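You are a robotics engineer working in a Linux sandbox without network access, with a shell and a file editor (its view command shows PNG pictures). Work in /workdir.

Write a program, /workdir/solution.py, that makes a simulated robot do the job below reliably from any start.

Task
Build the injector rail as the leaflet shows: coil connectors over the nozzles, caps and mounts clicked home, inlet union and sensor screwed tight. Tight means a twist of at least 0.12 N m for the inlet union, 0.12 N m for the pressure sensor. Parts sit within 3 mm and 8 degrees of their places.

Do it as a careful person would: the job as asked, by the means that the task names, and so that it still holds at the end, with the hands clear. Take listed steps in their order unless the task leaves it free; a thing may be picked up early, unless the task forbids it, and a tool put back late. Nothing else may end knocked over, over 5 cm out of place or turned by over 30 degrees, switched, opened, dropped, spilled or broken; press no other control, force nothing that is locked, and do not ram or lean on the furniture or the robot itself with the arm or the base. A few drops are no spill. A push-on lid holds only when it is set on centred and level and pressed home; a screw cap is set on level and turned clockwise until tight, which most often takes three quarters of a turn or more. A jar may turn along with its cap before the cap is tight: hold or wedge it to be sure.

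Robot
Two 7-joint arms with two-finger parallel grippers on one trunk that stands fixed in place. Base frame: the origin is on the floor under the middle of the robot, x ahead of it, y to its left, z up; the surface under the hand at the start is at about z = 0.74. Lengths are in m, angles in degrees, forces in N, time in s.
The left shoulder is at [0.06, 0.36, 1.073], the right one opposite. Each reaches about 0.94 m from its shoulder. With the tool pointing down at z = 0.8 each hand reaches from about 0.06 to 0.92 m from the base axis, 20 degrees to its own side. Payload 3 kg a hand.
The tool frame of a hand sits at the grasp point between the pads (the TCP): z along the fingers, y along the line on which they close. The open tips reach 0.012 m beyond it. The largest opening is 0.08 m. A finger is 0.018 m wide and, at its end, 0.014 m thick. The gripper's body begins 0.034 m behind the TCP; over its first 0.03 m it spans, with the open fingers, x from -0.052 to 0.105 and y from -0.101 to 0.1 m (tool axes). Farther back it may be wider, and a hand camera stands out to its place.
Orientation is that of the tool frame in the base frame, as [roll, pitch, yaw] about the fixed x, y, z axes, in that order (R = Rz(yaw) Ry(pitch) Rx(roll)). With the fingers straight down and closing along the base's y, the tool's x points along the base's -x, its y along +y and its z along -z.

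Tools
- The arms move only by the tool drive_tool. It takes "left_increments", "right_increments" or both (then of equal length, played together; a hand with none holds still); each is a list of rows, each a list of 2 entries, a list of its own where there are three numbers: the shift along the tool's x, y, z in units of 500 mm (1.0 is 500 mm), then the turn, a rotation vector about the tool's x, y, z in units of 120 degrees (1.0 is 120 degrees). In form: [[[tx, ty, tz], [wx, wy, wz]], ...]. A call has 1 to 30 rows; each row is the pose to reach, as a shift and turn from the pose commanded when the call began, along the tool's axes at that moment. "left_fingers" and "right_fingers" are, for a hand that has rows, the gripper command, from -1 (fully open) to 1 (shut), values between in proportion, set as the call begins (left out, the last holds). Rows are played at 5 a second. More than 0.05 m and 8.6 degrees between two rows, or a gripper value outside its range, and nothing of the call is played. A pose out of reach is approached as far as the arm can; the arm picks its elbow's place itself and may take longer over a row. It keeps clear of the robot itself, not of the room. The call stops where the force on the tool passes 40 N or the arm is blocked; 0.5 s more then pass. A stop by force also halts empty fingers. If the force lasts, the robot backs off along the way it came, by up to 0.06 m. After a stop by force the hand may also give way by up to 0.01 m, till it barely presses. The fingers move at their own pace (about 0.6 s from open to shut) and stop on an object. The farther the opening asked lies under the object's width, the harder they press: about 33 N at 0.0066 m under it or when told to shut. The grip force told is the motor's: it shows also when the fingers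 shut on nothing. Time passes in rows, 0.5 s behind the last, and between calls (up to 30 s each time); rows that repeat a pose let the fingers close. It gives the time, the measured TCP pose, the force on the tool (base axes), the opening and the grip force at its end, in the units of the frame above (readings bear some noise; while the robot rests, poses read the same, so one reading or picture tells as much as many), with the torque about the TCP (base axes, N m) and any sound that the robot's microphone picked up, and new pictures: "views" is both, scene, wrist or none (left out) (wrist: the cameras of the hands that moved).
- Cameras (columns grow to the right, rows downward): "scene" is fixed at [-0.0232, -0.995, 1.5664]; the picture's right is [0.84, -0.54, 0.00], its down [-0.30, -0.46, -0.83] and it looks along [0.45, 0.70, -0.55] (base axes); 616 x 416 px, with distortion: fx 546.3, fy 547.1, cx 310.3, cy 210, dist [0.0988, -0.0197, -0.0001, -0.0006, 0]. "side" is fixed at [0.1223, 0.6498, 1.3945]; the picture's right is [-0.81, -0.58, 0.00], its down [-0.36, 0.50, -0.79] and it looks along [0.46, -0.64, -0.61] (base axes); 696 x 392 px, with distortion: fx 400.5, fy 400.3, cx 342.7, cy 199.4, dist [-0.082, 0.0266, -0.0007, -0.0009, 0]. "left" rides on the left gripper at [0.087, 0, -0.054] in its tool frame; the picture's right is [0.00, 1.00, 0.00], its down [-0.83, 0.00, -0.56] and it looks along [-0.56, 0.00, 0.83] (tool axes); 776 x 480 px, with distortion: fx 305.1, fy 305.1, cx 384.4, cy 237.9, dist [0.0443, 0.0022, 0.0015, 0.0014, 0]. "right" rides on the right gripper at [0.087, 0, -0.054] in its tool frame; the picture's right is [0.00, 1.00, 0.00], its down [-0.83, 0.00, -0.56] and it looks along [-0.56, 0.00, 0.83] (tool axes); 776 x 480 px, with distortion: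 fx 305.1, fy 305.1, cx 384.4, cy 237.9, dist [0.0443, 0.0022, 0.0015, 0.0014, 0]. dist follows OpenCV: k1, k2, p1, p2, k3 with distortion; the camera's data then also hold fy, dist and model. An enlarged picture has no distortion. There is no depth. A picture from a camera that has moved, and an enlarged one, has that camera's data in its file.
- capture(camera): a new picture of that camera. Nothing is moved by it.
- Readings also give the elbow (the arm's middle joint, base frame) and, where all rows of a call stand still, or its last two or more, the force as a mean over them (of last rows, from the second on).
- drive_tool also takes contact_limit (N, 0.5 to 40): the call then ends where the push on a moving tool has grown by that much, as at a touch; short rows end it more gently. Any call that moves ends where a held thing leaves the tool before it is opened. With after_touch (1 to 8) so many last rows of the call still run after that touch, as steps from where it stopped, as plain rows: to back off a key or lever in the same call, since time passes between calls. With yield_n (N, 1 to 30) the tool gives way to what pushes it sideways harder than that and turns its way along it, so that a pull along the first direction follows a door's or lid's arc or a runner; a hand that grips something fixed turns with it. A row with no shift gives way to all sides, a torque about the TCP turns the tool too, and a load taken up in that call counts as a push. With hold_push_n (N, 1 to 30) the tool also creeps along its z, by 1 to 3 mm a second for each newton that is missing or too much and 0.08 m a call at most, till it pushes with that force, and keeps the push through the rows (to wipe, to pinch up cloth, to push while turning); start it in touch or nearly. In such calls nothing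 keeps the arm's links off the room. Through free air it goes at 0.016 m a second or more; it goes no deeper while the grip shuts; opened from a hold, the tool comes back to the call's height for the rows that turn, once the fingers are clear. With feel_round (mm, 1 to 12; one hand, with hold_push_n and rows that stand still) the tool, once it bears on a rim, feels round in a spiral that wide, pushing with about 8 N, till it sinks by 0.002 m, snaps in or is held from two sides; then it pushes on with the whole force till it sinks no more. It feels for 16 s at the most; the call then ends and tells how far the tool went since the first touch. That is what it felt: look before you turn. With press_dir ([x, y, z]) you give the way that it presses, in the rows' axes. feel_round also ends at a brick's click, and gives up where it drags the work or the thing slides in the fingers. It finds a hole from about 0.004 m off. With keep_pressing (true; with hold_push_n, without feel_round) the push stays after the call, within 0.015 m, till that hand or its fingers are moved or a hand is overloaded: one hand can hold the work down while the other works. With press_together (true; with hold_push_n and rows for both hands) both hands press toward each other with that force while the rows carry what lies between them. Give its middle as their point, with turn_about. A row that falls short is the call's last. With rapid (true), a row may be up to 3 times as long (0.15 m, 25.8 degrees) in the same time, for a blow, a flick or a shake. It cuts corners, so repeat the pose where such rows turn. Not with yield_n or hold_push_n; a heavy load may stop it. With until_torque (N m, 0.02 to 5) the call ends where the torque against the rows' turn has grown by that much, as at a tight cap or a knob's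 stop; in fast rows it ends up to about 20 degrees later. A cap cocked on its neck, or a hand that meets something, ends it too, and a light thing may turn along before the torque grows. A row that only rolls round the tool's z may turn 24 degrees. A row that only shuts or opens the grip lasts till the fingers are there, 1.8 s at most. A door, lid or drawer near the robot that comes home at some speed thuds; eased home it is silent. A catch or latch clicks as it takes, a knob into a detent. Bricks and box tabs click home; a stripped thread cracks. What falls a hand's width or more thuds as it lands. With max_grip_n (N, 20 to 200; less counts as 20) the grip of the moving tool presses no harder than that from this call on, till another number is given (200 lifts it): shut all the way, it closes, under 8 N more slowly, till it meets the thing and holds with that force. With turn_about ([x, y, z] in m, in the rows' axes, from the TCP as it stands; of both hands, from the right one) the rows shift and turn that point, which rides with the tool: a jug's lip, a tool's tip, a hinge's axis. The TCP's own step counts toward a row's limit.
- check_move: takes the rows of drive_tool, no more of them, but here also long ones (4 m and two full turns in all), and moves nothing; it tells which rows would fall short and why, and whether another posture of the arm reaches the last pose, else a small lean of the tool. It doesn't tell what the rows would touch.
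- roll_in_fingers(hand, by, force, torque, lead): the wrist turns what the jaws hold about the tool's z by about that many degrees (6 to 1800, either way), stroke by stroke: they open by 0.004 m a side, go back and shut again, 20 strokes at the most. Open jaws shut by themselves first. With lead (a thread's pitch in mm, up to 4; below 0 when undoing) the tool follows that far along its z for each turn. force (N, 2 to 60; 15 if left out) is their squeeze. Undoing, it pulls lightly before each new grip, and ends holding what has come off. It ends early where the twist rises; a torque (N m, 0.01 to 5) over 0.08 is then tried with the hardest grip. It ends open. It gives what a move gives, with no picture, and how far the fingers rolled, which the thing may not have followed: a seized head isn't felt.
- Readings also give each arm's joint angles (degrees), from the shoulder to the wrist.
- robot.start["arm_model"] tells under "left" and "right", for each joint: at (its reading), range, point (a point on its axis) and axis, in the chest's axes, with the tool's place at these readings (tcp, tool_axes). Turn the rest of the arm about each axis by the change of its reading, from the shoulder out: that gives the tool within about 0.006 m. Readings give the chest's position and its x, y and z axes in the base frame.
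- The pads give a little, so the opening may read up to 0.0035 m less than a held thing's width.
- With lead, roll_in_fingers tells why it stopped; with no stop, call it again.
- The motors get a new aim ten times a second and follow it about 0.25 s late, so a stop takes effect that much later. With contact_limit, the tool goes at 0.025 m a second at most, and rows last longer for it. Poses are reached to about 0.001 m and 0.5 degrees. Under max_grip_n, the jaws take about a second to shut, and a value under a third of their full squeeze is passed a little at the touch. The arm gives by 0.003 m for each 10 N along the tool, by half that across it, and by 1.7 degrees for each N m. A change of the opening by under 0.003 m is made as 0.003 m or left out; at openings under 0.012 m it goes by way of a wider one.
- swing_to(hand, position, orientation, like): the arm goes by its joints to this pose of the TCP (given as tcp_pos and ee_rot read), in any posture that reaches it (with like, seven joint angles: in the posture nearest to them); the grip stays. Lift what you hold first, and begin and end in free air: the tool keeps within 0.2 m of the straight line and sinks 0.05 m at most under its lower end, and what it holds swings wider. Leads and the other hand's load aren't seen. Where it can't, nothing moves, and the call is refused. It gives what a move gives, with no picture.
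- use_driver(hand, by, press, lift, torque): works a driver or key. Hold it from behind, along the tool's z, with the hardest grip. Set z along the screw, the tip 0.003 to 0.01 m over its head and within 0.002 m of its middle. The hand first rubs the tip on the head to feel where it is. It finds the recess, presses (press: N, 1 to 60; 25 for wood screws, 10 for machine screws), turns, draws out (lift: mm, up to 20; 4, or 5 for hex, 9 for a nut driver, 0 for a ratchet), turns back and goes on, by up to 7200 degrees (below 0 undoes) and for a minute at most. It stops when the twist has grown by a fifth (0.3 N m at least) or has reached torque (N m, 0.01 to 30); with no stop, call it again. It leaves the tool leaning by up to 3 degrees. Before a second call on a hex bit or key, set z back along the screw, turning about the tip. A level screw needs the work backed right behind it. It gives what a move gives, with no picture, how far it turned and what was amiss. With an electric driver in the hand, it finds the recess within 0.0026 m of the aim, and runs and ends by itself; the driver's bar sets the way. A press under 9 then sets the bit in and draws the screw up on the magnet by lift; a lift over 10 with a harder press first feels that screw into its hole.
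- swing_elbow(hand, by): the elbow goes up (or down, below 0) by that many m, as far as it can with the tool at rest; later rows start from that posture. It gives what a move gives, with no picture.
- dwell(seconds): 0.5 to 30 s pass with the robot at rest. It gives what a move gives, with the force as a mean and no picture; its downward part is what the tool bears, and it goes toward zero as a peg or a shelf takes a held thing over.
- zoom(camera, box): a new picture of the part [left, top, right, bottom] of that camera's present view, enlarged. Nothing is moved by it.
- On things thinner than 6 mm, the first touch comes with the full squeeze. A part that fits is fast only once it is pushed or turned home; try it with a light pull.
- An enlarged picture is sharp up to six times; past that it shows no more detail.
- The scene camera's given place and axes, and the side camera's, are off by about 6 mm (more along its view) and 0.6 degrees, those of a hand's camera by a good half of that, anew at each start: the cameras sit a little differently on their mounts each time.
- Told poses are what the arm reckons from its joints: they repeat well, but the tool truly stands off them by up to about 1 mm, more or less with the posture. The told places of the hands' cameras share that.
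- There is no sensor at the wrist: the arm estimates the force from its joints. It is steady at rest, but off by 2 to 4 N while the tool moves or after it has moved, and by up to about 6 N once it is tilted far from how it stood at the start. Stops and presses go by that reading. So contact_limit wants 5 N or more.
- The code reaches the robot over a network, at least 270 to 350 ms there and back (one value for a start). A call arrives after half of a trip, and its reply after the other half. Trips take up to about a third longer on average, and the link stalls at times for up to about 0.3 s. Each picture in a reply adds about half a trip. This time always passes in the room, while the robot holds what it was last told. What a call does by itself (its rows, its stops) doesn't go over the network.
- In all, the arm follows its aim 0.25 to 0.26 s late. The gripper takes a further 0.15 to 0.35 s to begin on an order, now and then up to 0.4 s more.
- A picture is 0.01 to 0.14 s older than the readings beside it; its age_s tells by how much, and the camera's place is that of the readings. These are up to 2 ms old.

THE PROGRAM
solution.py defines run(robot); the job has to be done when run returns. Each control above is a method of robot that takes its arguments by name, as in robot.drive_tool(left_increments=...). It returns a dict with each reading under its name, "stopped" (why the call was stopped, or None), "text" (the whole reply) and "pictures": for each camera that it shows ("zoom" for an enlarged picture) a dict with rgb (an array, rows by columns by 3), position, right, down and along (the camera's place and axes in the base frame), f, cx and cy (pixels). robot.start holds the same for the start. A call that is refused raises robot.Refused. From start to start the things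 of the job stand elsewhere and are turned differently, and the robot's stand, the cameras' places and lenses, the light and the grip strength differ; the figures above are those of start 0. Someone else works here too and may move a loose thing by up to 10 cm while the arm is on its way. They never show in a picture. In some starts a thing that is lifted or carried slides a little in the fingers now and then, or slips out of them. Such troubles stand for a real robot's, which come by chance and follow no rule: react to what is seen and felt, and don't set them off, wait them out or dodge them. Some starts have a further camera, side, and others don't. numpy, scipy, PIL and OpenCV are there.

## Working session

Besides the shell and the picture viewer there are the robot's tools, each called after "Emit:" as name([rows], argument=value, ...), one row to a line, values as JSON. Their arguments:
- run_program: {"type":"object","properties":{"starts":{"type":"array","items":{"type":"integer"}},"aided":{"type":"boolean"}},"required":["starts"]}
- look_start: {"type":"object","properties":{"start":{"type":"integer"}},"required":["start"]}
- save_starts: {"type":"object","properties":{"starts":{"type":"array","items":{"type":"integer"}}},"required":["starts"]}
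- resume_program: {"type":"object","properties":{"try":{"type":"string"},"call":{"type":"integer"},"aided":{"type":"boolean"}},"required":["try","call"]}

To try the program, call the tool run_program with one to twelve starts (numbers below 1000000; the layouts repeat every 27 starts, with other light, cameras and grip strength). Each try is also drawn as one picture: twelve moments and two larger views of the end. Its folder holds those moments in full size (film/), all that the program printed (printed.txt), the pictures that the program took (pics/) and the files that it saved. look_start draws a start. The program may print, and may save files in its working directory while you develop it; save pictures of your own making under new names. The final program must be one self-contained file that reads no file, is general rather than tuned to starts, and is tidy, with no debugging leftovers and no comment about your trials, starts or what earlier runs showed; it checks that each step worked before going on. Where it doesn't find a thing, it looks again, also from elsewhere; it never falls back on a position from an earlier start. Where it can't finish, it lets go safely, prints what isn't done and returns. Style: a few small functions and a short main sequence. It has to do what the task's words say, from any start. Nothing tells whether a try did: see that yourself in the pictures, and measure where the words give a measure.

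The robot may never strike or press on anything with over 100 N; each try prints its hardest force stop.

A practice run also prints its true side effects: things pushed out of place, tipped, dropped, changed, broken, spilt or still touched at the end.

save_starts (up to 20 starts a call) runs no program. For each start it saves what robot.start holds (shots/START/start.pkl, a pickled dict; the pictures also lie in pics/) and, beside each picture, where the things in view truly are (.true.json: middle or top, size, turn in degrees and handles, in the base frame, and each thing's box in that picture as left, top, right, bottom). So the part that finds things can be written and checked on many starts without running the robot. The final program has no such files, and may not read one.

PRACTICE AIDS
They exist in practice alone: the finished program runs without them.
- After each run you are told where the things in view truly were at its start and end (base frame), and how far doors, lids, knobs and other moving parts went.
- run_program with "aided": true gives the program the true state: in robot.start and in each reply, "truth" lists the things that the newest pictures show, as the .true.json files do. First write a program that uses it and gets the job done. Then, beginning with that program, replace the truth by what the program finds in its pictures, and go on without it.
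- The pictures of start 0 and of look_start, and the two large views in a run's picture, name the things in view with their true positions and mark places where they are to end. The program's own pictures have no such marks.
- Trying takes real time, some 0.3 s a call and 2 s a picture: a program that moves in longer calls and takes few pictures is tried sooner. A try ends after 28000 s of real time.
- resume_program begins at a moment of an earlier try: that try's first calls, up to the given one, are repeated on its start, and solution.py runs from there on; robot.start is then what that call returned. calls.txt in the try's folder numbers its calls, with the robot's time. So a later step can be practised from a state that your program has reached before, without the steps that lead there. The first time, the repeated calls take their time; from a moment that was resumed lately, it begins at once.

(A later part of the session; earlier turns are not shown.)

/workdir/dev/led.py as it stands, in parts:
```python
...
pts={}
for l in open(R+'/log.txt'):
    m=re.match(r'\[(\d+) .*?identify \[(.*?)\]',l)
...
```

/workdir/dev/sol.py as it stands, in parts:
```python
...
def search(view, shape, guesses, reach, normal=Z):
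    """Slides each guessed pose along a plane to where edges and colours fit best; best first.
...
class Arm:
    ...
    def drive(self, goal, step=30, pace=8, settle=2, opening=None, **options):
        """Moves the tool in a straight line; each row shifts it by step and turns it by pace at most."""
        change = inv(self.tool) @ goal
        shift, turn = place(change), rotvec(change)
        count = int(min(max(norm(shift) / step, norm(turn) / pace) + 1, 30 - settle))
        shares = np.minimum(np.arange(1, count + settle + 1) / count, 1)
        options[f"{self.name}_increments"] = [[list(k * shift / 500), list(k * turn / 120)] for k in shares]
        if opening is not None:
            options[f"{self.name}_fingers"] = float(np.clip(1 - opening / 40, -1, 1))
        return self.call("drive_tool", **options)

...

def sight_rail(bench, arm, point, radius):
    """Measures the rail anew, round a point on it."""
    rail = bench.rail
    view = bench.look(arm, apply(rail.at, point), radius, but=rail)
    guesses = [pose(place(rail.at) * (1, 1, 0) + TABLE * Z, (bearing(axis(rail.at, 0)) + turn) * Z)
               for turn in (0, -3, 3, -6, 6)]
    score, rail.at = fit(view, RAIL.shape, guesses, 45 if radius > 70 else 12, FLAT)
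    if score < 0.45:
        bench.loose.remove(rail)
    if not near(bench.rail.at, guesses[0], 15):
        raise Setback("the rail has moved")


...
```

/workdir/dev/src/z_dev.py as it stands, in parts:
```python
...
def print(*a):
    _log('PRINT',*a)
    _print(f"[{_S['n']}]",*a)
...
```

Emit:
run_program(starts=[324,325,326,327,328,329,330,331,332,333,334,335])

```text
start 324: the program ran to its end; ended at 1250 s after 471 calls; force stops 0; side effects: none; picture: runs/031_start324/film.png
truly, at the start (base frame, m): rail body middle [0.608, -0.019, 0.771], turned -91.0 degrees; plunger middle [0.4, -0.248, 0.757], turned 163.0 degrees; injector coil middle [0.708, 0.144, 0.754], turned -87.0 degrees; plunger middle [0.694, 0.011, 0.757], turned 56.0 degrees; injector coil middle [0.603, 0.277, 0.754], turned 137.0 degrees; plunger middle [0.496, -0.176, 0.757], turned -101.0 degrees; injector coil middle [0.474, 0.093, 0.754], turned -145.0 degrees; plunger middle [0.742, -0.058, 0.757], turned 126.0 degrees; injector coil middle [0.455, 0.368, 0.754], turned -171.0 degrees; rubber mount middle [0.566, -0.413, 0.75], turned -110.0 degrees; rubber mount middle [0.742, -0.101, 0.75], turned 34.0 degrees; inlet union middle [0.774, -0.223, 0.749], turned -34.0 degrees; pressure sensor middle [0.731, -0.298, 0.751], turned 66.0 degrees; coil cap middle [0.62, 0.341, 0.748], turned 110.0 degrees; coil cap middle [0.528, 0.17, 0.748], turned -32.0 degrees; coil cap middle [0.547, 0.374, 0.748], turned -34.0 degrees
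truly, at the end (base frame, m): rail body middle [0.613, -0.022, 0.771], turned -94.0 degrees; injector coil middle [0.599, 0.03, 0.781], turned -94.0 degrees; plunger middle [0.603, -0.004, 0.79], turned 35.0 degrees; injector coil middle [0.595, -0.039, 0.781], turned -93.0 degrees; plunger middle [0.605, 0.03, 0.79], turned -121.0 degrees; injector coil middle [0.597, -0.004, 0.781], turned -94.0 degrees; plunger middle [0.6, -0.039, 0.79], turned 124.0 degrees; injector coil middle [0.592, -0.073, 0.781], turned -93.0 degrees; rubber mount middle [0.652, 0.037, 0.763], turned -10.0 degrees; rubber mount middle [0.644, -0.087, 0.763], turned 7.0 degrees; inlet union middle [0.608, 0.074, 0.781], turned -64.0 degrees; pressure sensor middle [0.595, -0.118, 0.781], turned 28.0 degrees; coil cap middle [0.605, 0.029, 0.803], turned 14.0 degrees; coil cap middle [0.6, -0.039, 0.803], turned -32.0 degrees; coil cap middle [0.603, -0.005, 0.803], turned -38.0 degrees; coil cap middle [0.598, -0.073, 0.803], turned 141.0 degrees
[469] The rail is built.
[470] END real 1924 cpu 166

start 325: the program ran to its end; ended at 1535 s after 513 calls; force stops 0; side effects: none; picture: runs/031_start325/film.png
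truly, at the start (base frame, m): rail body middle [0.548, -0.141, 0.771], turned -153.0 degrees; plunger middle [0.644, -0.26, 0.757], turned -15.0 degrees; injector coil middle [0.706, 0.22, 0.754], turned -138.0 degrees; plunger middle [0.434, -0.289, 0.757], turned 71.0 degrees; injector coil middle [0.772, -0.044, 0.754], turned -35.0 degrees; plunger middle [0.778, -0.287, 0.757], turned -43.0 degrees; injector coil middle [0.626, 0.264, 0.754], turned 146.0 degrees; plunger middle [0.56, -0.423, 0.757], turned -125.0 degrees; injector coil middle [0.705, 0.1, 0.754], turned -127.0 degrees; rubber mount middle [0.815, -0.172, 0.75], turned -133.0 degrees; rubber mount middle [0.471, -0.319, 0.75], turned -80.0 degrees; inlet union middle [0.821, -0.418, 0.749], turned 67.0 degrees; pressure sensor middle [0.713, -0.083, 0.751], turned -73.0 degrees; coil cap middle [0.762, 0.027, 0.748], turned -96.0 degrees; coil cap middle [0.559, 0.009, 0.748], turned 175.0 degrees; coil cap middle [0.499, 0.04, 0.748], turned 28.0 degrees
truly, at the end (base frame, m): rail body middle [0.727, -0.053, 0.771], turned -1.0 degrees; plunger middle [0.644, -0.26, 0.757], turned -15.0 degrees; injector coil middle [0.706, 0.22, 0.754], turned -138.0 degrees; plunger middle [0.434, -0.289, 0.757], turned 71.0 degrees; injector coil middle [0.777, -0.121, 0.754], turned -70.0 degrees; plunger middle [0.778, -0.287, 0.757], turned -43.0 degrees; injector coil middle [0.626, 0.264, 0.754], turned 146.0 degrees; plunger middle [0.56, -0.423, 0.757], turned -125.0 degrees; injector coil middle [0.75, 0.11, 0.754], turned -95.0 degrees; rubber mount middle [0.79, -0.018, 0.763], turned -94.0 degrees; rubber mount middle [0.666, -0.016, 0.763], turned 89.0 degrees; inlet union middle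 [0.631, -0.063, 0.781], turned 59.0 degrees; pressure sensor middle [0.733, -0.113, 0.752], turned 29.0 degrees; coil cap middle [0.807, -0.111, 0.748], turned 170.0 degrees; coil cap middle [0.76, -0.102, 0.748], turned 81.0 degrees; coil cap middle [0.825, -0.099, 0.748], turned 145.0 degrees
[174] Setback: the inlet union slipped out of the left hand.
[188] Setback: the inlet union slipped out of the right hand.
[219] Setback: the inlet union slipped out of the right hand.
[262] Setback: the rail is not where it was.
[275] Setback: the inlet union slipped out of the left hand.
[290] Setback: the inlet union is not in its seat.
[511] Stopped: the inlet union could not be fitted. Not done: inlet union, pressure sensor, plunger, plunger, plunger, plunger, coil, coil, coil, coil, cap, cap, cap, cap
[512] END real 2261 cpu 453

start 326: the program ran to its end; ended at 1167 s after 451 calls; force stops 0; side effects: none; picture: runs/031_start326/film.png
truly, at the start (base frame, m): rail body middle [0.47, 0.002, 0.771], turned -133.0 degrees; plunger middle [0.608, 0.01, 0.757], turned 163.0 degrees; injector coil middle [0.674, 0.109, 0.754], turned -47.0 degrees; plunger middle [0.481, -0.452, 0.757], turned -72.0 degrees; injector coil middle [0.688, 0.012, 0.754], turned -116.0 degrees; plunger middle [0.703, -0.051, 0.757], turned 160.0 degrees; injector coil middle [0.558, 0.235, 0.754], turned 51.0 degrees; plunger middle [0.508, -0.198, 0.757], turned 40.0 degrees; injector coil middle [0.553, 0.458, 0.754], turned 141.0 degrees; rubber mount middle [0.462, -0.4, 0.75], turned 15.0 degrees; rubber mount middle [0.712, -0.322, 0.75], turned 40.0 degrees; inlet union middle [0.401, -0.338, 0.749], turned 156.0 degrees; pressure sensor middle [0.443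, -0.19, 0.751], turned 167.0 degrees; coil cap middle [0.557, 0.15, 0.748], turned -66.0 degrees; coil cap middle [0.529, 0.35, 0.748], turned 10.0 degrees; coil cap middle [0.69, 0.348, 0.748], turned 56.0 degrees
truly, at the end (base frame, m): rail body middle [0.464, 0.01, 0.771], turned -143.0 degrees; plunger middle [0.498, 0.049, 0.79], turned 157.0 degrees; injector coil middle [0.495, 0.054, 0.781], turned -143.0 degrees; injector coil middle [0.468, 0.033, 0.781], turned -142.0 degrees; plunger middle [0.444, 0.008, 0.79], turned 164.0 degrees; injector coil middle [0.441, 0.013, 0.781], turned -143.0 degrees; plunger middle [0.417, -0.012, 0.79], turned 92.0 degrees; injector coil middle [0.413, -0.008, 0.781], turned -143.0 degrees; rubber mount middle [0.535, 0.019, 0.763], turned -52.0 degrees; rubber mount middle [0.436, -0.056, 0.763], turned 93.0 degrees; inlet union middle [0.534, 0.077, 0.781], turned -80.0 degrees; pressure sensor middle [0.381, -0.039, 0.781], turned -3.0 degrees; coil cap middle [0.471, 0.029, 0.803], turned -73.0 degrees; coil cap middle [0.444, 0.008, 0.803], turned -34.0 degrees; coil cap middle [0.417, -0.012, 0.803], turned 49.0 degrees; coil cap middle [0.498, 0.049, 0.803], turned -42.0 degrees
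[450] The rail is built.
[451] END real 1744 cpu 178

start 327: the program ran to its end; ended at 1318 s after 491 calls; force stops 0; side effects: none; picture: runs/031_start327/film.png
truly, at the start (base frame, m): rail body middle [0.49, 0.051, 0.771], turned 91.0 degrees; plunger middle [0.72, -0.433, 0.757], turned -158.0 degrees; injector coil middle [0.571, -0.156, 0.754], turned -76.0 degrees; plunger middle [0.676, -0.138, 0.757], turned -179.0 degrees; injector coil middle [0.687, 0.301, 0.754], turned -34.0 degrees; plunger middle [0.803, -0.327, 0.757], turned -86.0 degrees; injector coil middle [0.817, 0.157, 0.754], turned 117.0 degrees; plunger middle [0.779, -0.239, 0.757], turned -60.0 degrees; injector coil middle [0.615, 0.304, 0.754], turned 107.0 degrees; rubber mount middle [0.601, -0.396, 0.75], turned -135.0 degrees; rubber mount middle [0.8, -0.143, 0.75], turned 107.0 degrees; inlet union middle [0.64, -0.004, 0.749], turned -80.0 degrees; pressure sensor middle [0.689, 0.067, 0.751], turned -82.0 degrees; coil cap middle [0.745, 0.011, 0.748], turned 82.0 degrees; coil cap middle [0.635, 0.108, 0.748], turned 6.0 degrees; coil cap middle [0.725, 0.145, 0.748], turned 175.0 degrees
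truly, at the end (base frame, m): rail body middle [0.492, 0.049, 0.771], turned 91.0 degrees; plunger middle [0.505, -0.002, 0.79], turned -111.0 degrees; injector coil middle [0.509, 0.067, 0.781], turned 91.0 degrees; plunger middle [0.504, 0.033, 0.79], turned -179.0 degrees; injector coil middle [0.51, 0.033, 0.781], turned 91.0 degrees; plunger middle [0.502, 0.101, 0.79], turned -55.0 degrees; injector coil middle [0.508, 0.101, 0.781], turned 91.0 degrees; plunger middle [0.503, 0.067, 0.79], turned -59.0 degrees; injector coil middle [0.511, -0.001, 0.781], turned 92.0 degrees; rubber mount middle [0.455, 0.111, 0.763], turned -2.0 degrees; rubber mount middle [0.457, -0.013, 0.763], turned 178.0 degrees; inlet union middle [0.505, -0.046, 0.781], turned 63.0 degrees; pressure sensor middle [0.501, 0.146, 0.781], turned 48.0 degrees; coil cap middle [0.502, 0.101, 0.803], turned 53.0 degrees; coil cap middle [0.503, 0.033, 0.803], turned 34.0 degrees; coil cap middle [0.503, 0.067, 0.803], turned 173.0 degrees
[490] The rail is built.
[491] END real 2037 cpu 216

start 328: the program ran to its end; ended at 1355 s after 511 calls; force stops 0; side effects: none; picture: runs/031_start328/film.png
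truly, at the start (base frame, m): rail body middle [0.793, 0.102, 0.771], turned -88.0 degrees; plunger middle [0.451, -0.07, 0.757], turned -75.0 degrees; injector coil middle [0.677, 0.179, 0.754], turned 171.0 degrees; plunger middle [0.526, -0.266, 0.757], turned -79.0 degrees; injector coil middle [0.697, 0.473, 0.754], turned -177.0 degrees; plunger middle [0.749, -0.272, 0.757], turned 125.0 degrees; injector coil middle [0.604, 0.56, 0.754], turned -19.0 degrees; plunger middle [0.632, 0.128, 0.757], turned -93.0 degrees; injector coil middle [0.586, 0.189, 0.754], turned 104.0 degrees; rubber mount middle [0.577, -0.077, 0.75], turned -70.0 degrees; rubber mount middle [0.535, 0.018, 0.75], turned -7.0 degrees; inlet union middle [0.63, 0.027, 0.749], turned 106.0 degrees; pressure sensor middle [0.692, 0.091, 0.751], turned -174.0 degrees; coil cap middle [0.786, 0.39, 0.748], turned -154.0 degrees; coil cap middle [0.646, 0.408, 0.748], turned 68.0 degrees; coil cap middle [0.845, 0.372, 0.748], turned 90.0 degrees
truly, at the end (base frame, m): rail body middle [0.757, 0.122, 0.771], turned -102.0 degrees; plunger middle [0.749, 0.141, 0.79], turned -116.0 degrees; injector coil middle [0.736, 0.11, 0.781], turned -102.0 degrees; plunger middle [0.734, 0.075, 0.79], turned 67.0 degrees; injector coil middle [0.729, 0.076, 0.781], turned -102.0 degrees; plunger middle [0.742, 0.108, 0.79], turned 151.0 degrees; injector coil middle [0.751, 0.176, 0.781], turned -102.0 degrees; plunger middle [0.756, 0.174, 0.79], turned -109.0 degrees; injector coil middle [0.744, 0.142, 0.781], turned -102.0 degrees; rubber mount middle [0.778, 0.054, 0.763], turned -28.0 degrees; rubber mount middle [0.804, 0.175, 0.763], turned -20.0 degrees; inlet union middle [0.766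, 0.218, 0.781], turned -49.0 degrees; pressure sensor middle [0.725, 0.031, 0.781], turned 35.0 degrees; coil cap middle [0.742, 0.108, 0.803], turned -167.0 degrees; coil cap middle [0.756, 0.174, 0.803], turned 56.0 degrees; coil cap middle [0.735, 0.075, 0.803], turned 34.0 degrees
[382] Setback: the coil slipped out of the left hand.
[510] The rail is built.
[511] END real 1998 cpu 229

start 329: the program ran to its end; ended at 1172 s after 348 calls; force stops 0; side effects: none; picture: runs/031_start329/film.png
truly, at the start (base frame, m): rail body middle [0.645, 0.068, 0.771], turned 177.0 degrees; plunger middle [0.584, 0.164, 0.757], turned 159.0 degrees; injector coil middle [0.569, -0.094, 0.754], turned 65.0 degrees; plunger middle [0.359, -0.248, 0.757], turned -7.0 degrees; injector coil middle [0.604, 0.352, 0.754], turned 7.0 degrees; plunger middle [0.54, -0.032, 0.757], turned 18.0 degrees; injector coil middle [0.529, 0.395, 0.754], turned -161.0 degrees; plunger middle [0.458, -0.151, 0.757], turned 117.0 degrees; injector coil middle [0.606, 0.223, 0.754], turned -70.0 degrees; rubber mount middle [0.434, -0.042, 0.75], turned -99.0 degrees; rubber mount middle [0.727, -0.083, 0.75], turned -180.0 degrees; inlet union middle [0.673, -0.276, 0.749], turned -176.0 degrees; pressure sensor middle [0.679, -0.434, 0.751], turned -39.0 degrees; coil cap middle [0.716, 0.361, 0.748], turned -35.0 degrees; coil cap middle [0.544, -0.155, 0.748], turned -10.0 degrees; coil cap middle [0.642, 0.272, 0.748], turned 65.0 degrees
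truly, at the end (base frame, m): rail body middle [0.623, 0.109, 0.771], turned 127.0 degrees; plunger middle [0.609, 0.194, 0.757], turned 143.0 degrees; injector coil middle [0.569, -0.094, 0.754], turned 65.0 degrees; plunger middle [0.622, 0.129, 0.79], turned 148.0 degrees; injector coil middle [0.604, 0.352, 0.754], turned 7.0 degrees; plunger middle [0.663, 0.075, 0.79], turned -20.0 degrees; injector coil middle [0.529, 0.395, 0.754], turned -161.0 degrees; plunger middle [0.643, 0.102, 0.79], turned -177.0 degrees; injector coil middle [0.606, 0.223, 0.754], turned -70.0 degrees; rubber mount middle [0.557, 0.137, 0.763], turned -144.0 degrees; rubber mount middle [0.632, 0.038, 0.763], turned -128.0 degrees; inlet union middle [0.69, 0.039, 0.781], turned -127.0 degrees; pressure sensor middle [0.574, 0.192, 0.781], turned 17.0 degrees; coil cap middle [0.716, 0.361, 0.748], turned -35.0 degrees; coil cap middle [0.544, -0.155, 0.748], turned -10.0 degrees; coil cap middle [0.642, 0.272, 0.748], turned 65.0 degrees
[157] Setback: the inlet union slipped out of the left hand.
[176] Setback: the rail has moved.
[186] Setback: the inlet union slipped out of the left hand.
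[217] Setback: the right hand did not get hold of the pressure sensor.
[335] Setback: the left hand met something beside the coil.
[338] Setback: the next part cannot be picked up.
[339] Setback: the next part cannot be picked up.
[340] Setback: the next part cannot be picked up.
[341] Setback: the next part cannot be picked up.
[342] Setback: the next part cannot be picked up.
[343] Setback: the next part cannot be picked up.
[344] Setback: the next part cannot be picked up.
[345] Setback: the next part cannot be picked up.
[346] Setback: the next part cannot be picked up.
[347] Setback: the next part cannot be picked up.
[347] Stopped: the plunger could not be fitted. Not done: plunger, coil, coil, coil, coil, cap, cap, cap, cap
[348] END real 1700 cpu 255

start 330: the program ran to its end; ended at 1233 s after 477 calls; force stops 0; side effects: none; picture: runs/031_start330/film.png
truly, at the start (base frame, m): rail body middle [0.661, 0.09, 0.771], turned -90.0 degrees; plunger middle [0.832, 0.021, 0.757], turned 22.0 degrees; injector coil middle [0.513, 0.042, 0.754], turned -167.0 degrees; plunger middle [0.583, -0.072, 0.757], turned -40.0 degrees; injector coil middle [0.599, 0.27, 0.754], turned 120.0 degrees; plunger middle [0.774, -0.083, 0.757], turned -144.0 degrees; injector coil middle [0.577, 0.338, 0.754], turned 19.0 degrees; plunger middle [0.741, -0.005, 0.757], turned -125.0 degrees; injector coil middle [0.807, 0.435, 0.754], turned -44.0 degrees; rubber mount middle [0.56, -0.021, 0.75], turned -22.0 degrees; rubber mount middle [0.5, -0.354, 0.75], turned 110.0 degrees; inlet union middle [0.773, 0.127, 0.749], turned 93.0 degrees; pressure sensor middle [0.542, -0.101, 0.751], turned 84.0 degrees; coil cap middle [0.562, 0.187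, 0.748], turned 113.0 degrees; coil cap middle [0.562, 0.114, 0.748], turned 55.0 degrees; coil cap middle [0.822, 0.094, 0.748], turned 167.0 degrees
truly, at the end (base frame, m): rail body middle [0.665, 0.086, 0.771], turned -92.0 degrees; plunger middle [0.651, 0.035, 0.79], turned 20.0 degrees; injector coil middle [0.648, 0.103, 0.781], turned -92.0 degrees; plunger middle [0.655, 0.137, 0.79], turned -43.0 degrees; injector coil middle [0.645, 0.035, 0.781], turned -92.0 degrees; plunger middle [0.652, 0.069, 0.79], turned -101.0 degrees; injector coil middle [0.649, 0.137, 0.781], turned -92.0 degrees; plunger middle [0.654, 0.104, 0.79], turned -123.0 degrees; injector coil middle [0.647, 0.069, 0.781], turned -92.0 degrees; rubber mount middle [0.697, 0.022, 0.763], turned -19.0 degrees; rubber mount middle [0.703, 0.146, 0.763], turned -2.0 degrees; inlet union middle [0.657, 0.182, 0.781], turned -38.0 degrees; pressure sensor middle [0.649, -0.01, 0.781], turned 54.0 degrees; coil cap middle [0.655, 0.137, 0.803], turned 82.0 degrees; coil cap middle [0.652, 0.069, 0.803], turned -8.0 degrees; coil cap middle [0.651, 0.035, 0.803], turned 75.0 degrees
[474] The rail is built.
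[475] END real 1883 cpu 196

start 331: the program ran to its end; ended at 1447 s after 602 calls; force stops 0; side effects: none; picture: runs/031_start331/film.png
truly, at the start (base frame, m): rail body middle [0.445, 0.064, 0.771], turned 44.0 degrees; plunger middle [0.546, -0.085, 0.757], turned -134.0 degrees; injector coil middle [0.542, 0.251, 0.754], turned -135.0 degrees; plunger middle [0.711, -0.321, 0.757], turned 23.0 degrees; injector coil middle [0.559, 0.581, 0.754], turned 120.0 degrees; plunger middle [0.718, 0.022, 0.757], turned -108.0 degrees; injector coil middle [0.689, 0.506, 0.754], turned 24.0 degrees; plunger middle [0.409, -0.291, 0.757], turned -175.0 degrees; injector coil middle [0.707, 0.204, 0.754], turned -123.0 degrees; rubber mount middle [0.473, -0.24, 0.75], turned -138.0 degrees; rubber mount middle [0.71, -0.096, 0.75], turned 114.0 degrees; inlet union middle [0.609, -0.007, 0.749], turned 103.0 degrees; pressure sensor middle [0.638, 0.055, 0.751], turned -171.0 degrees; coil cap middle [0.526, 0.352, 0.748], turned -97.0 degrees; coil cap middle [0.456, 0.466, 0.748], turned -160.0 degrees; coil cap middle [0.743, 0.063, 0.748], turned -122.0 degrees
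truly, at the end (base frame, m): rail body middle [0.438, 0.069, 0.771], turned 38.0 degrees; plunger middle [0.486, 0.091, 0.79], turned -147.0 degrees; injector coil middle [0.436, 0.044, 0.781], turned 37.0 degrees; plunger middle [0.406, 0.028, 0.79], turned 61.0 degrees; injector coil middle [0.409, 0.024, 0.781], turned 40.0 degrees; plunger middle [0.459, 0.07, 0.79], turned -130.0 degrees; injector coil middle [0.463, 0.066, 0.781], turned 38.0 degrees; injector coil middle [0.49, 0.087, 0.781], turned 38.0 degrees; rubber mount middle [0.368, 0.059, 0.763], turned -51.0 degrees; rubber mount middle [0.465, 0.135, 0.763], turned -67.0 degrees; inlet union middle [0.37, 0.001, 0.781], turned 88.0 degrees; pressure sensor middle [0.521, 0.12, 0.781], turned -118.0 degrees; coil cap middle [0.432, 0.05, 0.803], turned -134.0 degrees; coil cap middle [0.459, 0.071, 0.803], turned 147.0 degrees; coil cap middle [0.486, 0.092, 0.803], turned 99.0 degrees; coil cap middle [0.406, 0.028, 0.803], turned 140.0 degrees
[258] Setback: the right hand did not get hold of the pressure sensor.
[367] Setback: the plunger is not where it was.
[601] The rail is built.
[602] END real 2214 cpu 312

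start 332: the program ran to its end; ended at 1298 s after 497 calls; force stops 0; side effects: none; picture: runs/031_start332/film.png
truly, at the start (base frame, m): rail body middle [0.594, 0.114, 0.771], turned -88.0 degrees; plunger middle [0.507, 0.09, 0.757], turned -24.0 degrees; injector coil middle [0.423, 0.051, 0.754], turned -123.0 degrees; plunger middle [0.445, -0.136, 0.757], turned 51.0 degrees; injector coil middle [0.541, 0.464, 0.754], turned 99.0 degrees; plunger middle [0.363, -0.014, 0.757], turned -57.0 degrees; injector coil middle [0.419, 0.155, 0.754], turned 139.0 degrees; plunger middle [0.694, -0.135, 0.757], turned -132.0 degrees; injector coil middle [0.663, 0.399, 0.754], turned -138.0 degrees; rubber mount middle [0.738, -0.129, 0.75], turned 98.0 degrees; rubber mount middle [0.761, 0.064, 0.75], turned 31.0 degrees; inlet union middle [0.771, -0.005, 0.749], turned -106.0 degrees; pressure sensor middle [0.682, 0.114, 0.751], turned -3.0 degrees; coil cap middle [0.481, 0.277, 0.748], turned -12.0 degrees; coil cap middle [0.398, 0.362, 0.748], turned 144.0 degrees; coil cap middle [0.721, 0.173, 0.748], turned 161.0 degrees
truly, at the end (base frame, m): rail body middle [0.598, 0.118, 0.771], turned -87.0 degrees; plunger middle [0.583, 0.169, 0.79], turned -53.0 degrees; injector coil middle [0.578, 0.168, 0.781], turned -87.0 degrees; plunger middle [0.589, 0.066, 0.79], turned 84.0 degrees; injector coil middle [0.581, 0.1, 0.781], turned -86.0 degrees; plunger middle [0.585, 0.134, 0.79], turned -54.0 degrees; injector coil middle [0.584, 0.066, 0.781], turned -86.0 degrees; plunger middle [0.588, 0.1, 0.79], turned -77.0 degrees; injector coil middle [0.579, 0.134, 0.781], turned -87.0 degrees; rubber mount middle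 [0.63, 0.182, 0.763], turned -173.0 degrees; rubber mount middle [0.637, 0.058, 0.763], turned 173.0 degrees; inlet union middle [0.581, 0.213, 0.781], turned -30.0 degrees; pressure sensor middle [0.592, 0.021, 0.781], turned 31.0 degrees; coil cap middle [0.585, 0.134, 0.803], turned -11.0 degrees; coil cap middle [0.589, 0.066, 0.803], turned 147.0 degrees; coil cap middle [0.587, 0.1, 0.803], turned 124.0 degrees
[71] Setback: the rubber mount is not where it was.
[101] Setback: the left hand did not get hold of the rubber mount.
[375] Setback: the coil slipped out of the left hand.
[495] The rail is built.
[496] END real 1894 cpu 188

start 333: the program ran to its end; ended at 1284 s after 336 calls; force stops 0; side effects: none; picture: runs/031_start333/film.png
truly, at the start (base frame, m): rail body middle [0.768, -0.015, 0.771], turned 25.0 degrees; plunger middle [0.449, -0.251, 0.757], turned 128.0 degrees; injector coil middle [0.829, 0.174, 0.754], turned -89.0 degrees; plunger middle [0.666, -0.446, 0.757], turned 68.0 degrees; injector coil middle [0.668, 0.265, 0.754], turned -4.0 degrees; plunger middle [0.615, -0.076, 0.757], turned -127.0 degrees; injector coil middle [0.792, 0.116, 0.754], turned 50.0 degrees; plunger middle [0.673, -0.147, 0.757], turned -32.0 degrees; injector coil middle [0.477, 0.42, 0.754], turned 79.0 degrees; rubber mount middle [0.793, -0.232, 0.75], turned -121.0 degrees; rubber mount middle [0.615, -0.157, 0.75], turned -137.0 degrees; inlet union middle [0.793, -0.33, 0.749], turned -179.0 degrees; pressure sensor middle [0.418, -0.152, 0.751], turned -42.0 degrees; coil cap middle [0.601, 0.115, 0.748], turned 149.0 degrees; coil cap middle [0.548, -0.05, 0.748], turned -20.0 degrees; coil cap middle [0.81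, 0.44, 0.748], turned -174.0 degrees
truly, at the end (base frame, m): rail body middle [0.751, -0.201, 0.771], turned -70.0 degrees; plunger middle [0.449, -0.251, 0.757], turned 128.0 degrees; injector coil middle [0.829, 0.174, 0.754], turned -89.0 degrees; plunger middle [0.666, -0.446, 0.757], turned 68.0 degrees; injector coil middle [0.668, 0.265, 0.754], turned -4.0 degrees; plunger middle [0.471, 0.0, 0.757], turned -98.0 degrees; injector coil middle [0.792, 0.116, 0.754], turned 50.0 degrees; plunger middle [0.65, -0.16, 0.745], turned -67.0 degrees; injector coil middle [0.477, 0.42, 0.754], turned 79.0 degrees; rubber mount middle [0.764, -0.131, 0.763], turned -162.0 degrees; rubber mount middle [0.806, -0.248, 0.763], turned -174.0 degrees; inlet union middle [0.708, -0.115, 0.781], turned 158.0 degrees; pressure sensor middle [0.418, -0.152, 0.751], turned -42.0 degrees; coil cap middle [0.601, 0.115, 0.748], turned 149.0 degrees; coil cap middle [0.548, -0.05, 0.748], turned -20.0 degrees; coil cap middle [0.81, 0.44, 0.748], turned -174.0 degrees
[212] Setback: the rail has moved.
[224] Setback: the inlet union slipped out of the right hand.
[235] Setback: the inlet union slipped out of the right hand.
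[252] Setback: the rail has moved.
[265] Setback: the inlet union slipped out of the left hand.
[277] Setback: the inlet union slipped out of the right hand.
[285] Setback: the rail has moved.
[294] Setback: the inlet union slipped out of the right hand.
[311] Setback: the inlet union slipped out of the right hand.
[321] Setback: the rail has moved.
[335] Setback: the inlet union slipped out of the right hand.
[335] Stopped: the inlet union could not be fitted. Not done: inlet union, pressure sensor, plunger, plunger, plunger, plunger, coil, coil, coil, coil, cap, cap, cap, cap
[336] END real 1874 cpu 290

start 334: the program ran to its end; ended at 1277 s after 467 calls; force stops 0; side effects: none; picture: runs/031_start334/film.png
truly, at the start (base frame, m): rail body middle [0.438, 0.139, 0.771], turned -59.0 degrees; plunger middle [0.656, -0.221, 0.757], turned -176.0 degrees; injector coil middle [0.614, 0.424, 0.754], turned 46.0 degrees; plunger middle [0.563, -0.044, 0.757], turned -147.0 degrees; injector coil middle [0.503, 0.435, 0.754], turned 35.0 degrees; plunger middle [0.389, -0.172, 0.757], turned 101.0 degrees; injector coil middle [0.696, 0.232, 0.754], turned 82.0 degrees; plunger middle [0.698, -0.267, 0.757], turned 17.0 degrees; injector coil middle [0.465, 0.36, 0.754], turned 153.0 degrees; rubber mount middle [0.712, -0.074, 0.75], turned -60.0 degrees; rubber mount middle [0.454, -0.047, 0.75], turned -147.0 degrees; inlet union middle [0.78, -0.128, 0.749], turned 4.0 degrees; pressure sensor middle [0.615, 0.029, 0.751], turned -11.0 degrees; coil cap middle [0.754, 0.042, 0.748], turned 21.0 degrees; coil cap middle [0.643, 0.128, 0.748], turned -152.0 degrees; coil cap middle [0.725, 0.33, 0.748], turned 106.0 degrees
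truly, at the end (base frame, m): rail body middle [0.436, 0.139, 0.771], turned -62.0 degrees; plunger middle [0.418, 0.148, 0.79], turned 92.0 degrees; injector coil middle [0.413, 0.145, 0.781], turned -62.0 degrees; plunger middle [0.402, 0.179, 0.79], turned -148.0 degrees; injector coil middle [0.397, 0.175, 0.781], turned -62.0 degrees; plunger middle [0.45, 0.088, 0.79], turned 157.0 degrees; injector coil middle [0.444, 0.085, 0.781], turned -62.0 degrees; plunger middle [0.434, 0.118, 0.79], turned 59.0 degrees; injector coil middle [0.429, 0.116, 0.781], turned -61.0 degrees; rubber mount middle [0.496, 0.101, 0.763], turned -151.0 degrees; rubber mount middle [0.438, 0.21, 0.763], turned -136.0 degrees; inlet union middle [0.381, 0.218, 0.781], turned -93.0 degrees; pressure sensor middle [0.471, 0.048, 0.781], turned 165.0 degrees; coil cap middle [0.45, 0.088, 0.803], turned -41.0 degrees; coil cap middle [0.402, 0.178, 0.803], turned -155.0 degrees; coil cap middle [0.434, 0.118, 0.803], turned 29.0 degrees
[465] The rail is built.
[466] END real 1850 cpu 217

start 335: the program ran to its end; ended at 1184 s after 443 calls; force stops 0; side effects: none; picture: runs/031_start335/film.png
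truly, at the start (base frame, m): rail body middle [0.558, -0.055, 0.771], turned 3.0 degrees; plunger middle [0.617, -0.216, 0.757], turned 114.0 degrees; injector coil middle [0.694, 0.051, 0.754], turned -15.0 degrees; plunger middle [0.495, -0.448, 0.757], turned -12.0 degrees; injector coil middle [0.62, 0.394, 0.754], turned 32.0 degrees; plunger middle [0.585, -0.164, 0.757], turned -129.0 degrees; injector coil middle [0.75, 0.017, 0.754], turned -58.0 degrees; plunger middle [0.687, -0.249, 0.757], turned 98.0 degrees; injector coil middle [0.618, 0.243, 0.754], turned -19.0 degrees; rubber mount middle [0.481, -0.393, 0.75], turned 110.0 degrees; rubber mount middle [0.654, -0.318, 0.75], turned 1.0 degrees; inlet union middle [0.745, -0.173, 0.749], turned 94.0 degrees; pressure sensor middle [0.454, -0.332, 0.751], turned -14.0 degrees; coil cap middle [0.366, 0.234, 0.748], turned 42.0 degrees; coil cap middle [0.699, 0.149, 0.748], turned -90.0 degrees; coil cap middle [0.563, 0.057, 0.748], turned -108.0 degrees
truly, at the end (base frame, m): rail body middle [0.556, -0.054, 0.771], turned 0.0 degrees; plunger middle [0.505, -0.065, 0.79], turned 133.0 degrees; injector coil middle [0.572, -0.071, 0.781], turned 0.0 degrees; plunger middle [0.607, -0.064, 0.79], turned 33.0 degrees; injector coil middle [0.539, -0.072, 0.781], turned 0.0 degrees; plunger middle [0.539, -0.065, 0.79], turned -114.0 degrees; injector coil middle [0.607, -0.07, 0.781], turned 1.0 degrees; plunger middle [0.573, -0.065, 0.79], turned 114.0 degrees; injector coil middle [0.505, -0.072, 0.781], turned 0.0 degrees; rubber mount middle [0.494, -0.018, 0.763], turned -91.0 degrees; rubber mount middle [0.618, -0.018, 0.763], turned -104.0 degrees; inlet union middle [0.46, -0.066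, 0.781], turned -98.0 degrees; pressure sensor middle [0.652, -0.064, 0.781], turned -14.0 degrees; coil cap middle [0.607, -0.065, 0.803], turned 58.0 degrees; coil cap middle [0.573, -0.065, 0.803], turned -90.0 degrees; coil cap middle [0.505, -0.065, 0.803], turned -143.0 degrees
[441] The rail is built.
[442] END real 1843 cpu 228
```

```bash
cd /workdir/dev; cat > scr.py <<'E'
"scr.py runs..: screwing events"
import sys,re
for r in sys.argv[1:]:
    on=False; print('\n'+r.split('/')[-1],end='')
    for l in open(r+'/log.txt'):
        l=re.sub(' +',' ',l.strip()); n=l.split()[0][1:]
        if re.search('FASTEN \w+ (inlet|pressure)',l): on=True; print('\n ',n,l.split()[4][:3],end=': ')
        elif re.search('INSPECT|LOOK_ROUND',l): on=False
        elif on:
            if 'roll_in' in l: print('roll',re.search(r"rolled: (-?\d+)",l)[1],(re.search("stopped: (.{14})",l) or ['',''])[1],*re.findall(r'about ([\d.]+) N m',l),end=' | ')
            elif 'sight_rail' in l: print('rail',re.findall(r'(-?[\d.]+) ?\]$',l)[0],end=' | ')
            elif 'drive_tool' in l:
                m=re.search(r'\[(.*?)\] F \[(.*?)\] op ([\d.]+)',l[l.index('<'):]); s=re.search(r'row (\d+) \(\w+ hand\): (.{0,10})',l)
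                print(f"z{m[1].split()[2]} Fz{m[2].split()[2]} op{m[3]}",f'r{s[1]} {s[2]}' if s else '',end=' | ')
E
python scr.py ../runs/031_*
```

```text
031_start324
  166 inl: roll 720  | roll 353 it turns too h 0.19 | rail -0.2 | z42.7 Fz-2.1 op20.2  | z42. Fz12.4 op19.7  | z41.5 Fz1.2 op19.9 r9 the torque | 
  220 pre: roll 720  | roll 366 it turns too h 0.23 | rail -0.8 | z42.9 Fz1.2 op22.1  | z42.9 Fz12.4 op22.1  | z42.9 Fz1.9 op22.1 r3 the torque | 
031_start325
  171 inl: roll 720  | roll 458 the grip shut  | 
  186 inl: roll 276 the grip shut  | 
  217 inl: roll 479 the grip shut  | 
  258 inl: roll 382 it turns too h 0.33 | rail -3.9 | 
  272 inl: roll 720  | roll 302 the grip shut  | 
031_start326
  162 inl: roll 720  | roll 369 it turns too h 0.28 | rail -5.1 | z43.8 Fz-0.1 op21.6  | z43.8 Fz11.5 op21.6  | z41.3 Fz12.4 op18.9  | z41.3 Fz12.3 op18.9  | z41.1 Fz-3.2 op19.1 r4 the torque | 
  207 pre: roll 720  | roll 374 it turns too h 0.41 | rail -3.7 | z43.3 Fz-0.3 op21.8  | z43.2 Fz11.9 op21.8  | z43.2 Fz0.1 op21.8 r3 the torque | 
031_start327
  189 inl: roll 720  | roll 540  | rail -2.5 | z42.9 Fz0.4 op20.7  | z42.8 Fz11.9 op20.7  | z42.8 Fz0.2 op20.4 r10 the torque | 
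  229 pre: roll 720  | roll 361 it turns too h 0.22 | rail -0.7 | z43. Fz-1.3 op22.1  | z43. Fz11.1 op22.1  | z43. Fz-0.5 op22.1 r3 the torque | 
031_start328
  180 inl: roll 720  | roll 358 it turns too h 0.19 | rail -0.5 | z44. Fz-0.3 op22.0  | z43.9 Fz11.9 op22.0  | z41.4 Fz11.6 op19.9  | z41.4 Fz11.5 op19.9  | z41.4 Fz-0.8 op19.2 r12 the torque | 
  223 pre: roll 720  | roll 382 it turns too h 0.26 | rail -1. | z43.4 Fz-0.3 op22.0  | z43.4 Fz12.1 op22.0  | z42.9 Fz-0.2 op22.0 r18 the torque | 
031_start329
  154 inl: roll 720  | roll 490 the grip shut  | 
  183 inl: roll 720  | roll 182 the grip shut  | 
  195 inl: roll 263 it turns too h 0.30 | rail -9.8 | z43.5 Fz2.0 op21.3  | z43.5 Fz11.5 op21.3  | z43.5 Fz2.6 op21.1 r3 the torque | 
  256 pre: roll 720  | roll 446 it turns too h 0.43 | rail -4.3 | z42.2 Fz2.3 op21.6  | z42.2 Fz11.5 op21.6  | z42.2 Fz3.0 op21.6 r3 the torque | 
031_start330
  171 inl: roll 720  | roll 540  | rail 0.5 | z42.5 Fz0.1 op21.7  | z42.4 Fz10.7 op21.7  | z41.3 Fz11.3 op19.8  | z41.3 Fz11.7 op19.8  | z41.3 Fz-0.4 op19.0 r10 the torque | 
  225 pre: roll 720  | roll 379 it turns too h 0.36 | rail -3.6 | z42.6 Fz-1.3 op22.4  | z42.6 Fz11.0 op22.4  | z42.6 Fz-0.9 op22.0 r4 the torque | 
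031_start331
  236 inl: roll 720  | roll 371 it turns too h 0.17 | rail -0.8 | z43.4 Fz0.2 op21.6  | z43.4 Fz10.1 op21.3  | z43.4 Fz1.0 op21.3 r3 the torque | 
  291 pre: roll 720  | roll 387 it turns too h 0.43 | rail -4.1 | z42.6 Fz-0.2 op21.6  | z42.6 Fz11.4 op21.6  | z42.6 Fz1.1 op21.6 r3 the torque | 
031_start332
  185 inl: roll 720  | roll 363 it turns too h 0.17 | rail -0.1 | z42.5 Fz1.9 op21.8  | z42.5 Fz11.3 op21.8  | z42. Fz1.0 op21.8 r7 the torque | 
  237 pre: roll 720  | roll 384 it turns too h 0.26 | rail -0.7 | z43.8 Fz1.7 op22.0  | z43.7 Fz12.3 op22.0  | z43.8 Fz0.7 op22.0 r3 the torque | 
031_start333
  207 inl: roll 720  | roll 396 it turns too h 0.30 | rail -12.8 | 
  222 inl: roll 641 the grip shut  | 
  232 inl: roll 720  | roll 40 the grip shut  | 
  247 inl: roll 720  | roll 540  | rail -9.8 | 
  263 inl: roll 255 the grip shut  | 
  275 inl: roll 213 the grip shut  | 
  292 inl: roll 255 the grip shut  | 
  309 inl: roll 205 the grip shut  | 
  333 inl: roll 276 the grip shut  | 
031_start334
  151 inl: roll 720  | roll 368 it turns too h 0.20 | rail -1.5 | z42.8 Fz-0.2 op19.8  | z42.7 Fz11.4 op19.8  | z42.5 Fz0.0 op19.8 r10 the torque | 
  191 pre: roll 720  | roll 370 it turns too h 0.33 | rail -1.1 | z43.5 Fz0.9 op21.8  | z43.5 Fz12.2 op21.8  | z43.5 Fz1.3 op21.8 r3 the torque | 
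031_start335
  149 inl: roll 720  | roll 453 it turns too h 0.15 | rail -2.2 | z42.3 Fz-0.4 op19.1  | z42.3 Fz10.8 op19.1  | z41.9 Fz0.0 op19.1 r11 the torque | 
  190 pre: roll 720  | roll 383 it turns too h 0.28 | rail -0.5 | z42.3 Fz0.5 op22.1  | z42.3 Fz10.9 op22.1  | z42.2 Fz-0.3 op22.1 r3 the torque | /workdir/dev/scr.py:7: SyntaxWarning: invalid escape sequence '\w'
  if re.search('FASTEN \w+ (inlet|pressure)',l): on=True; print('\n ',n,l.split()[4][:3],end=': ')
```

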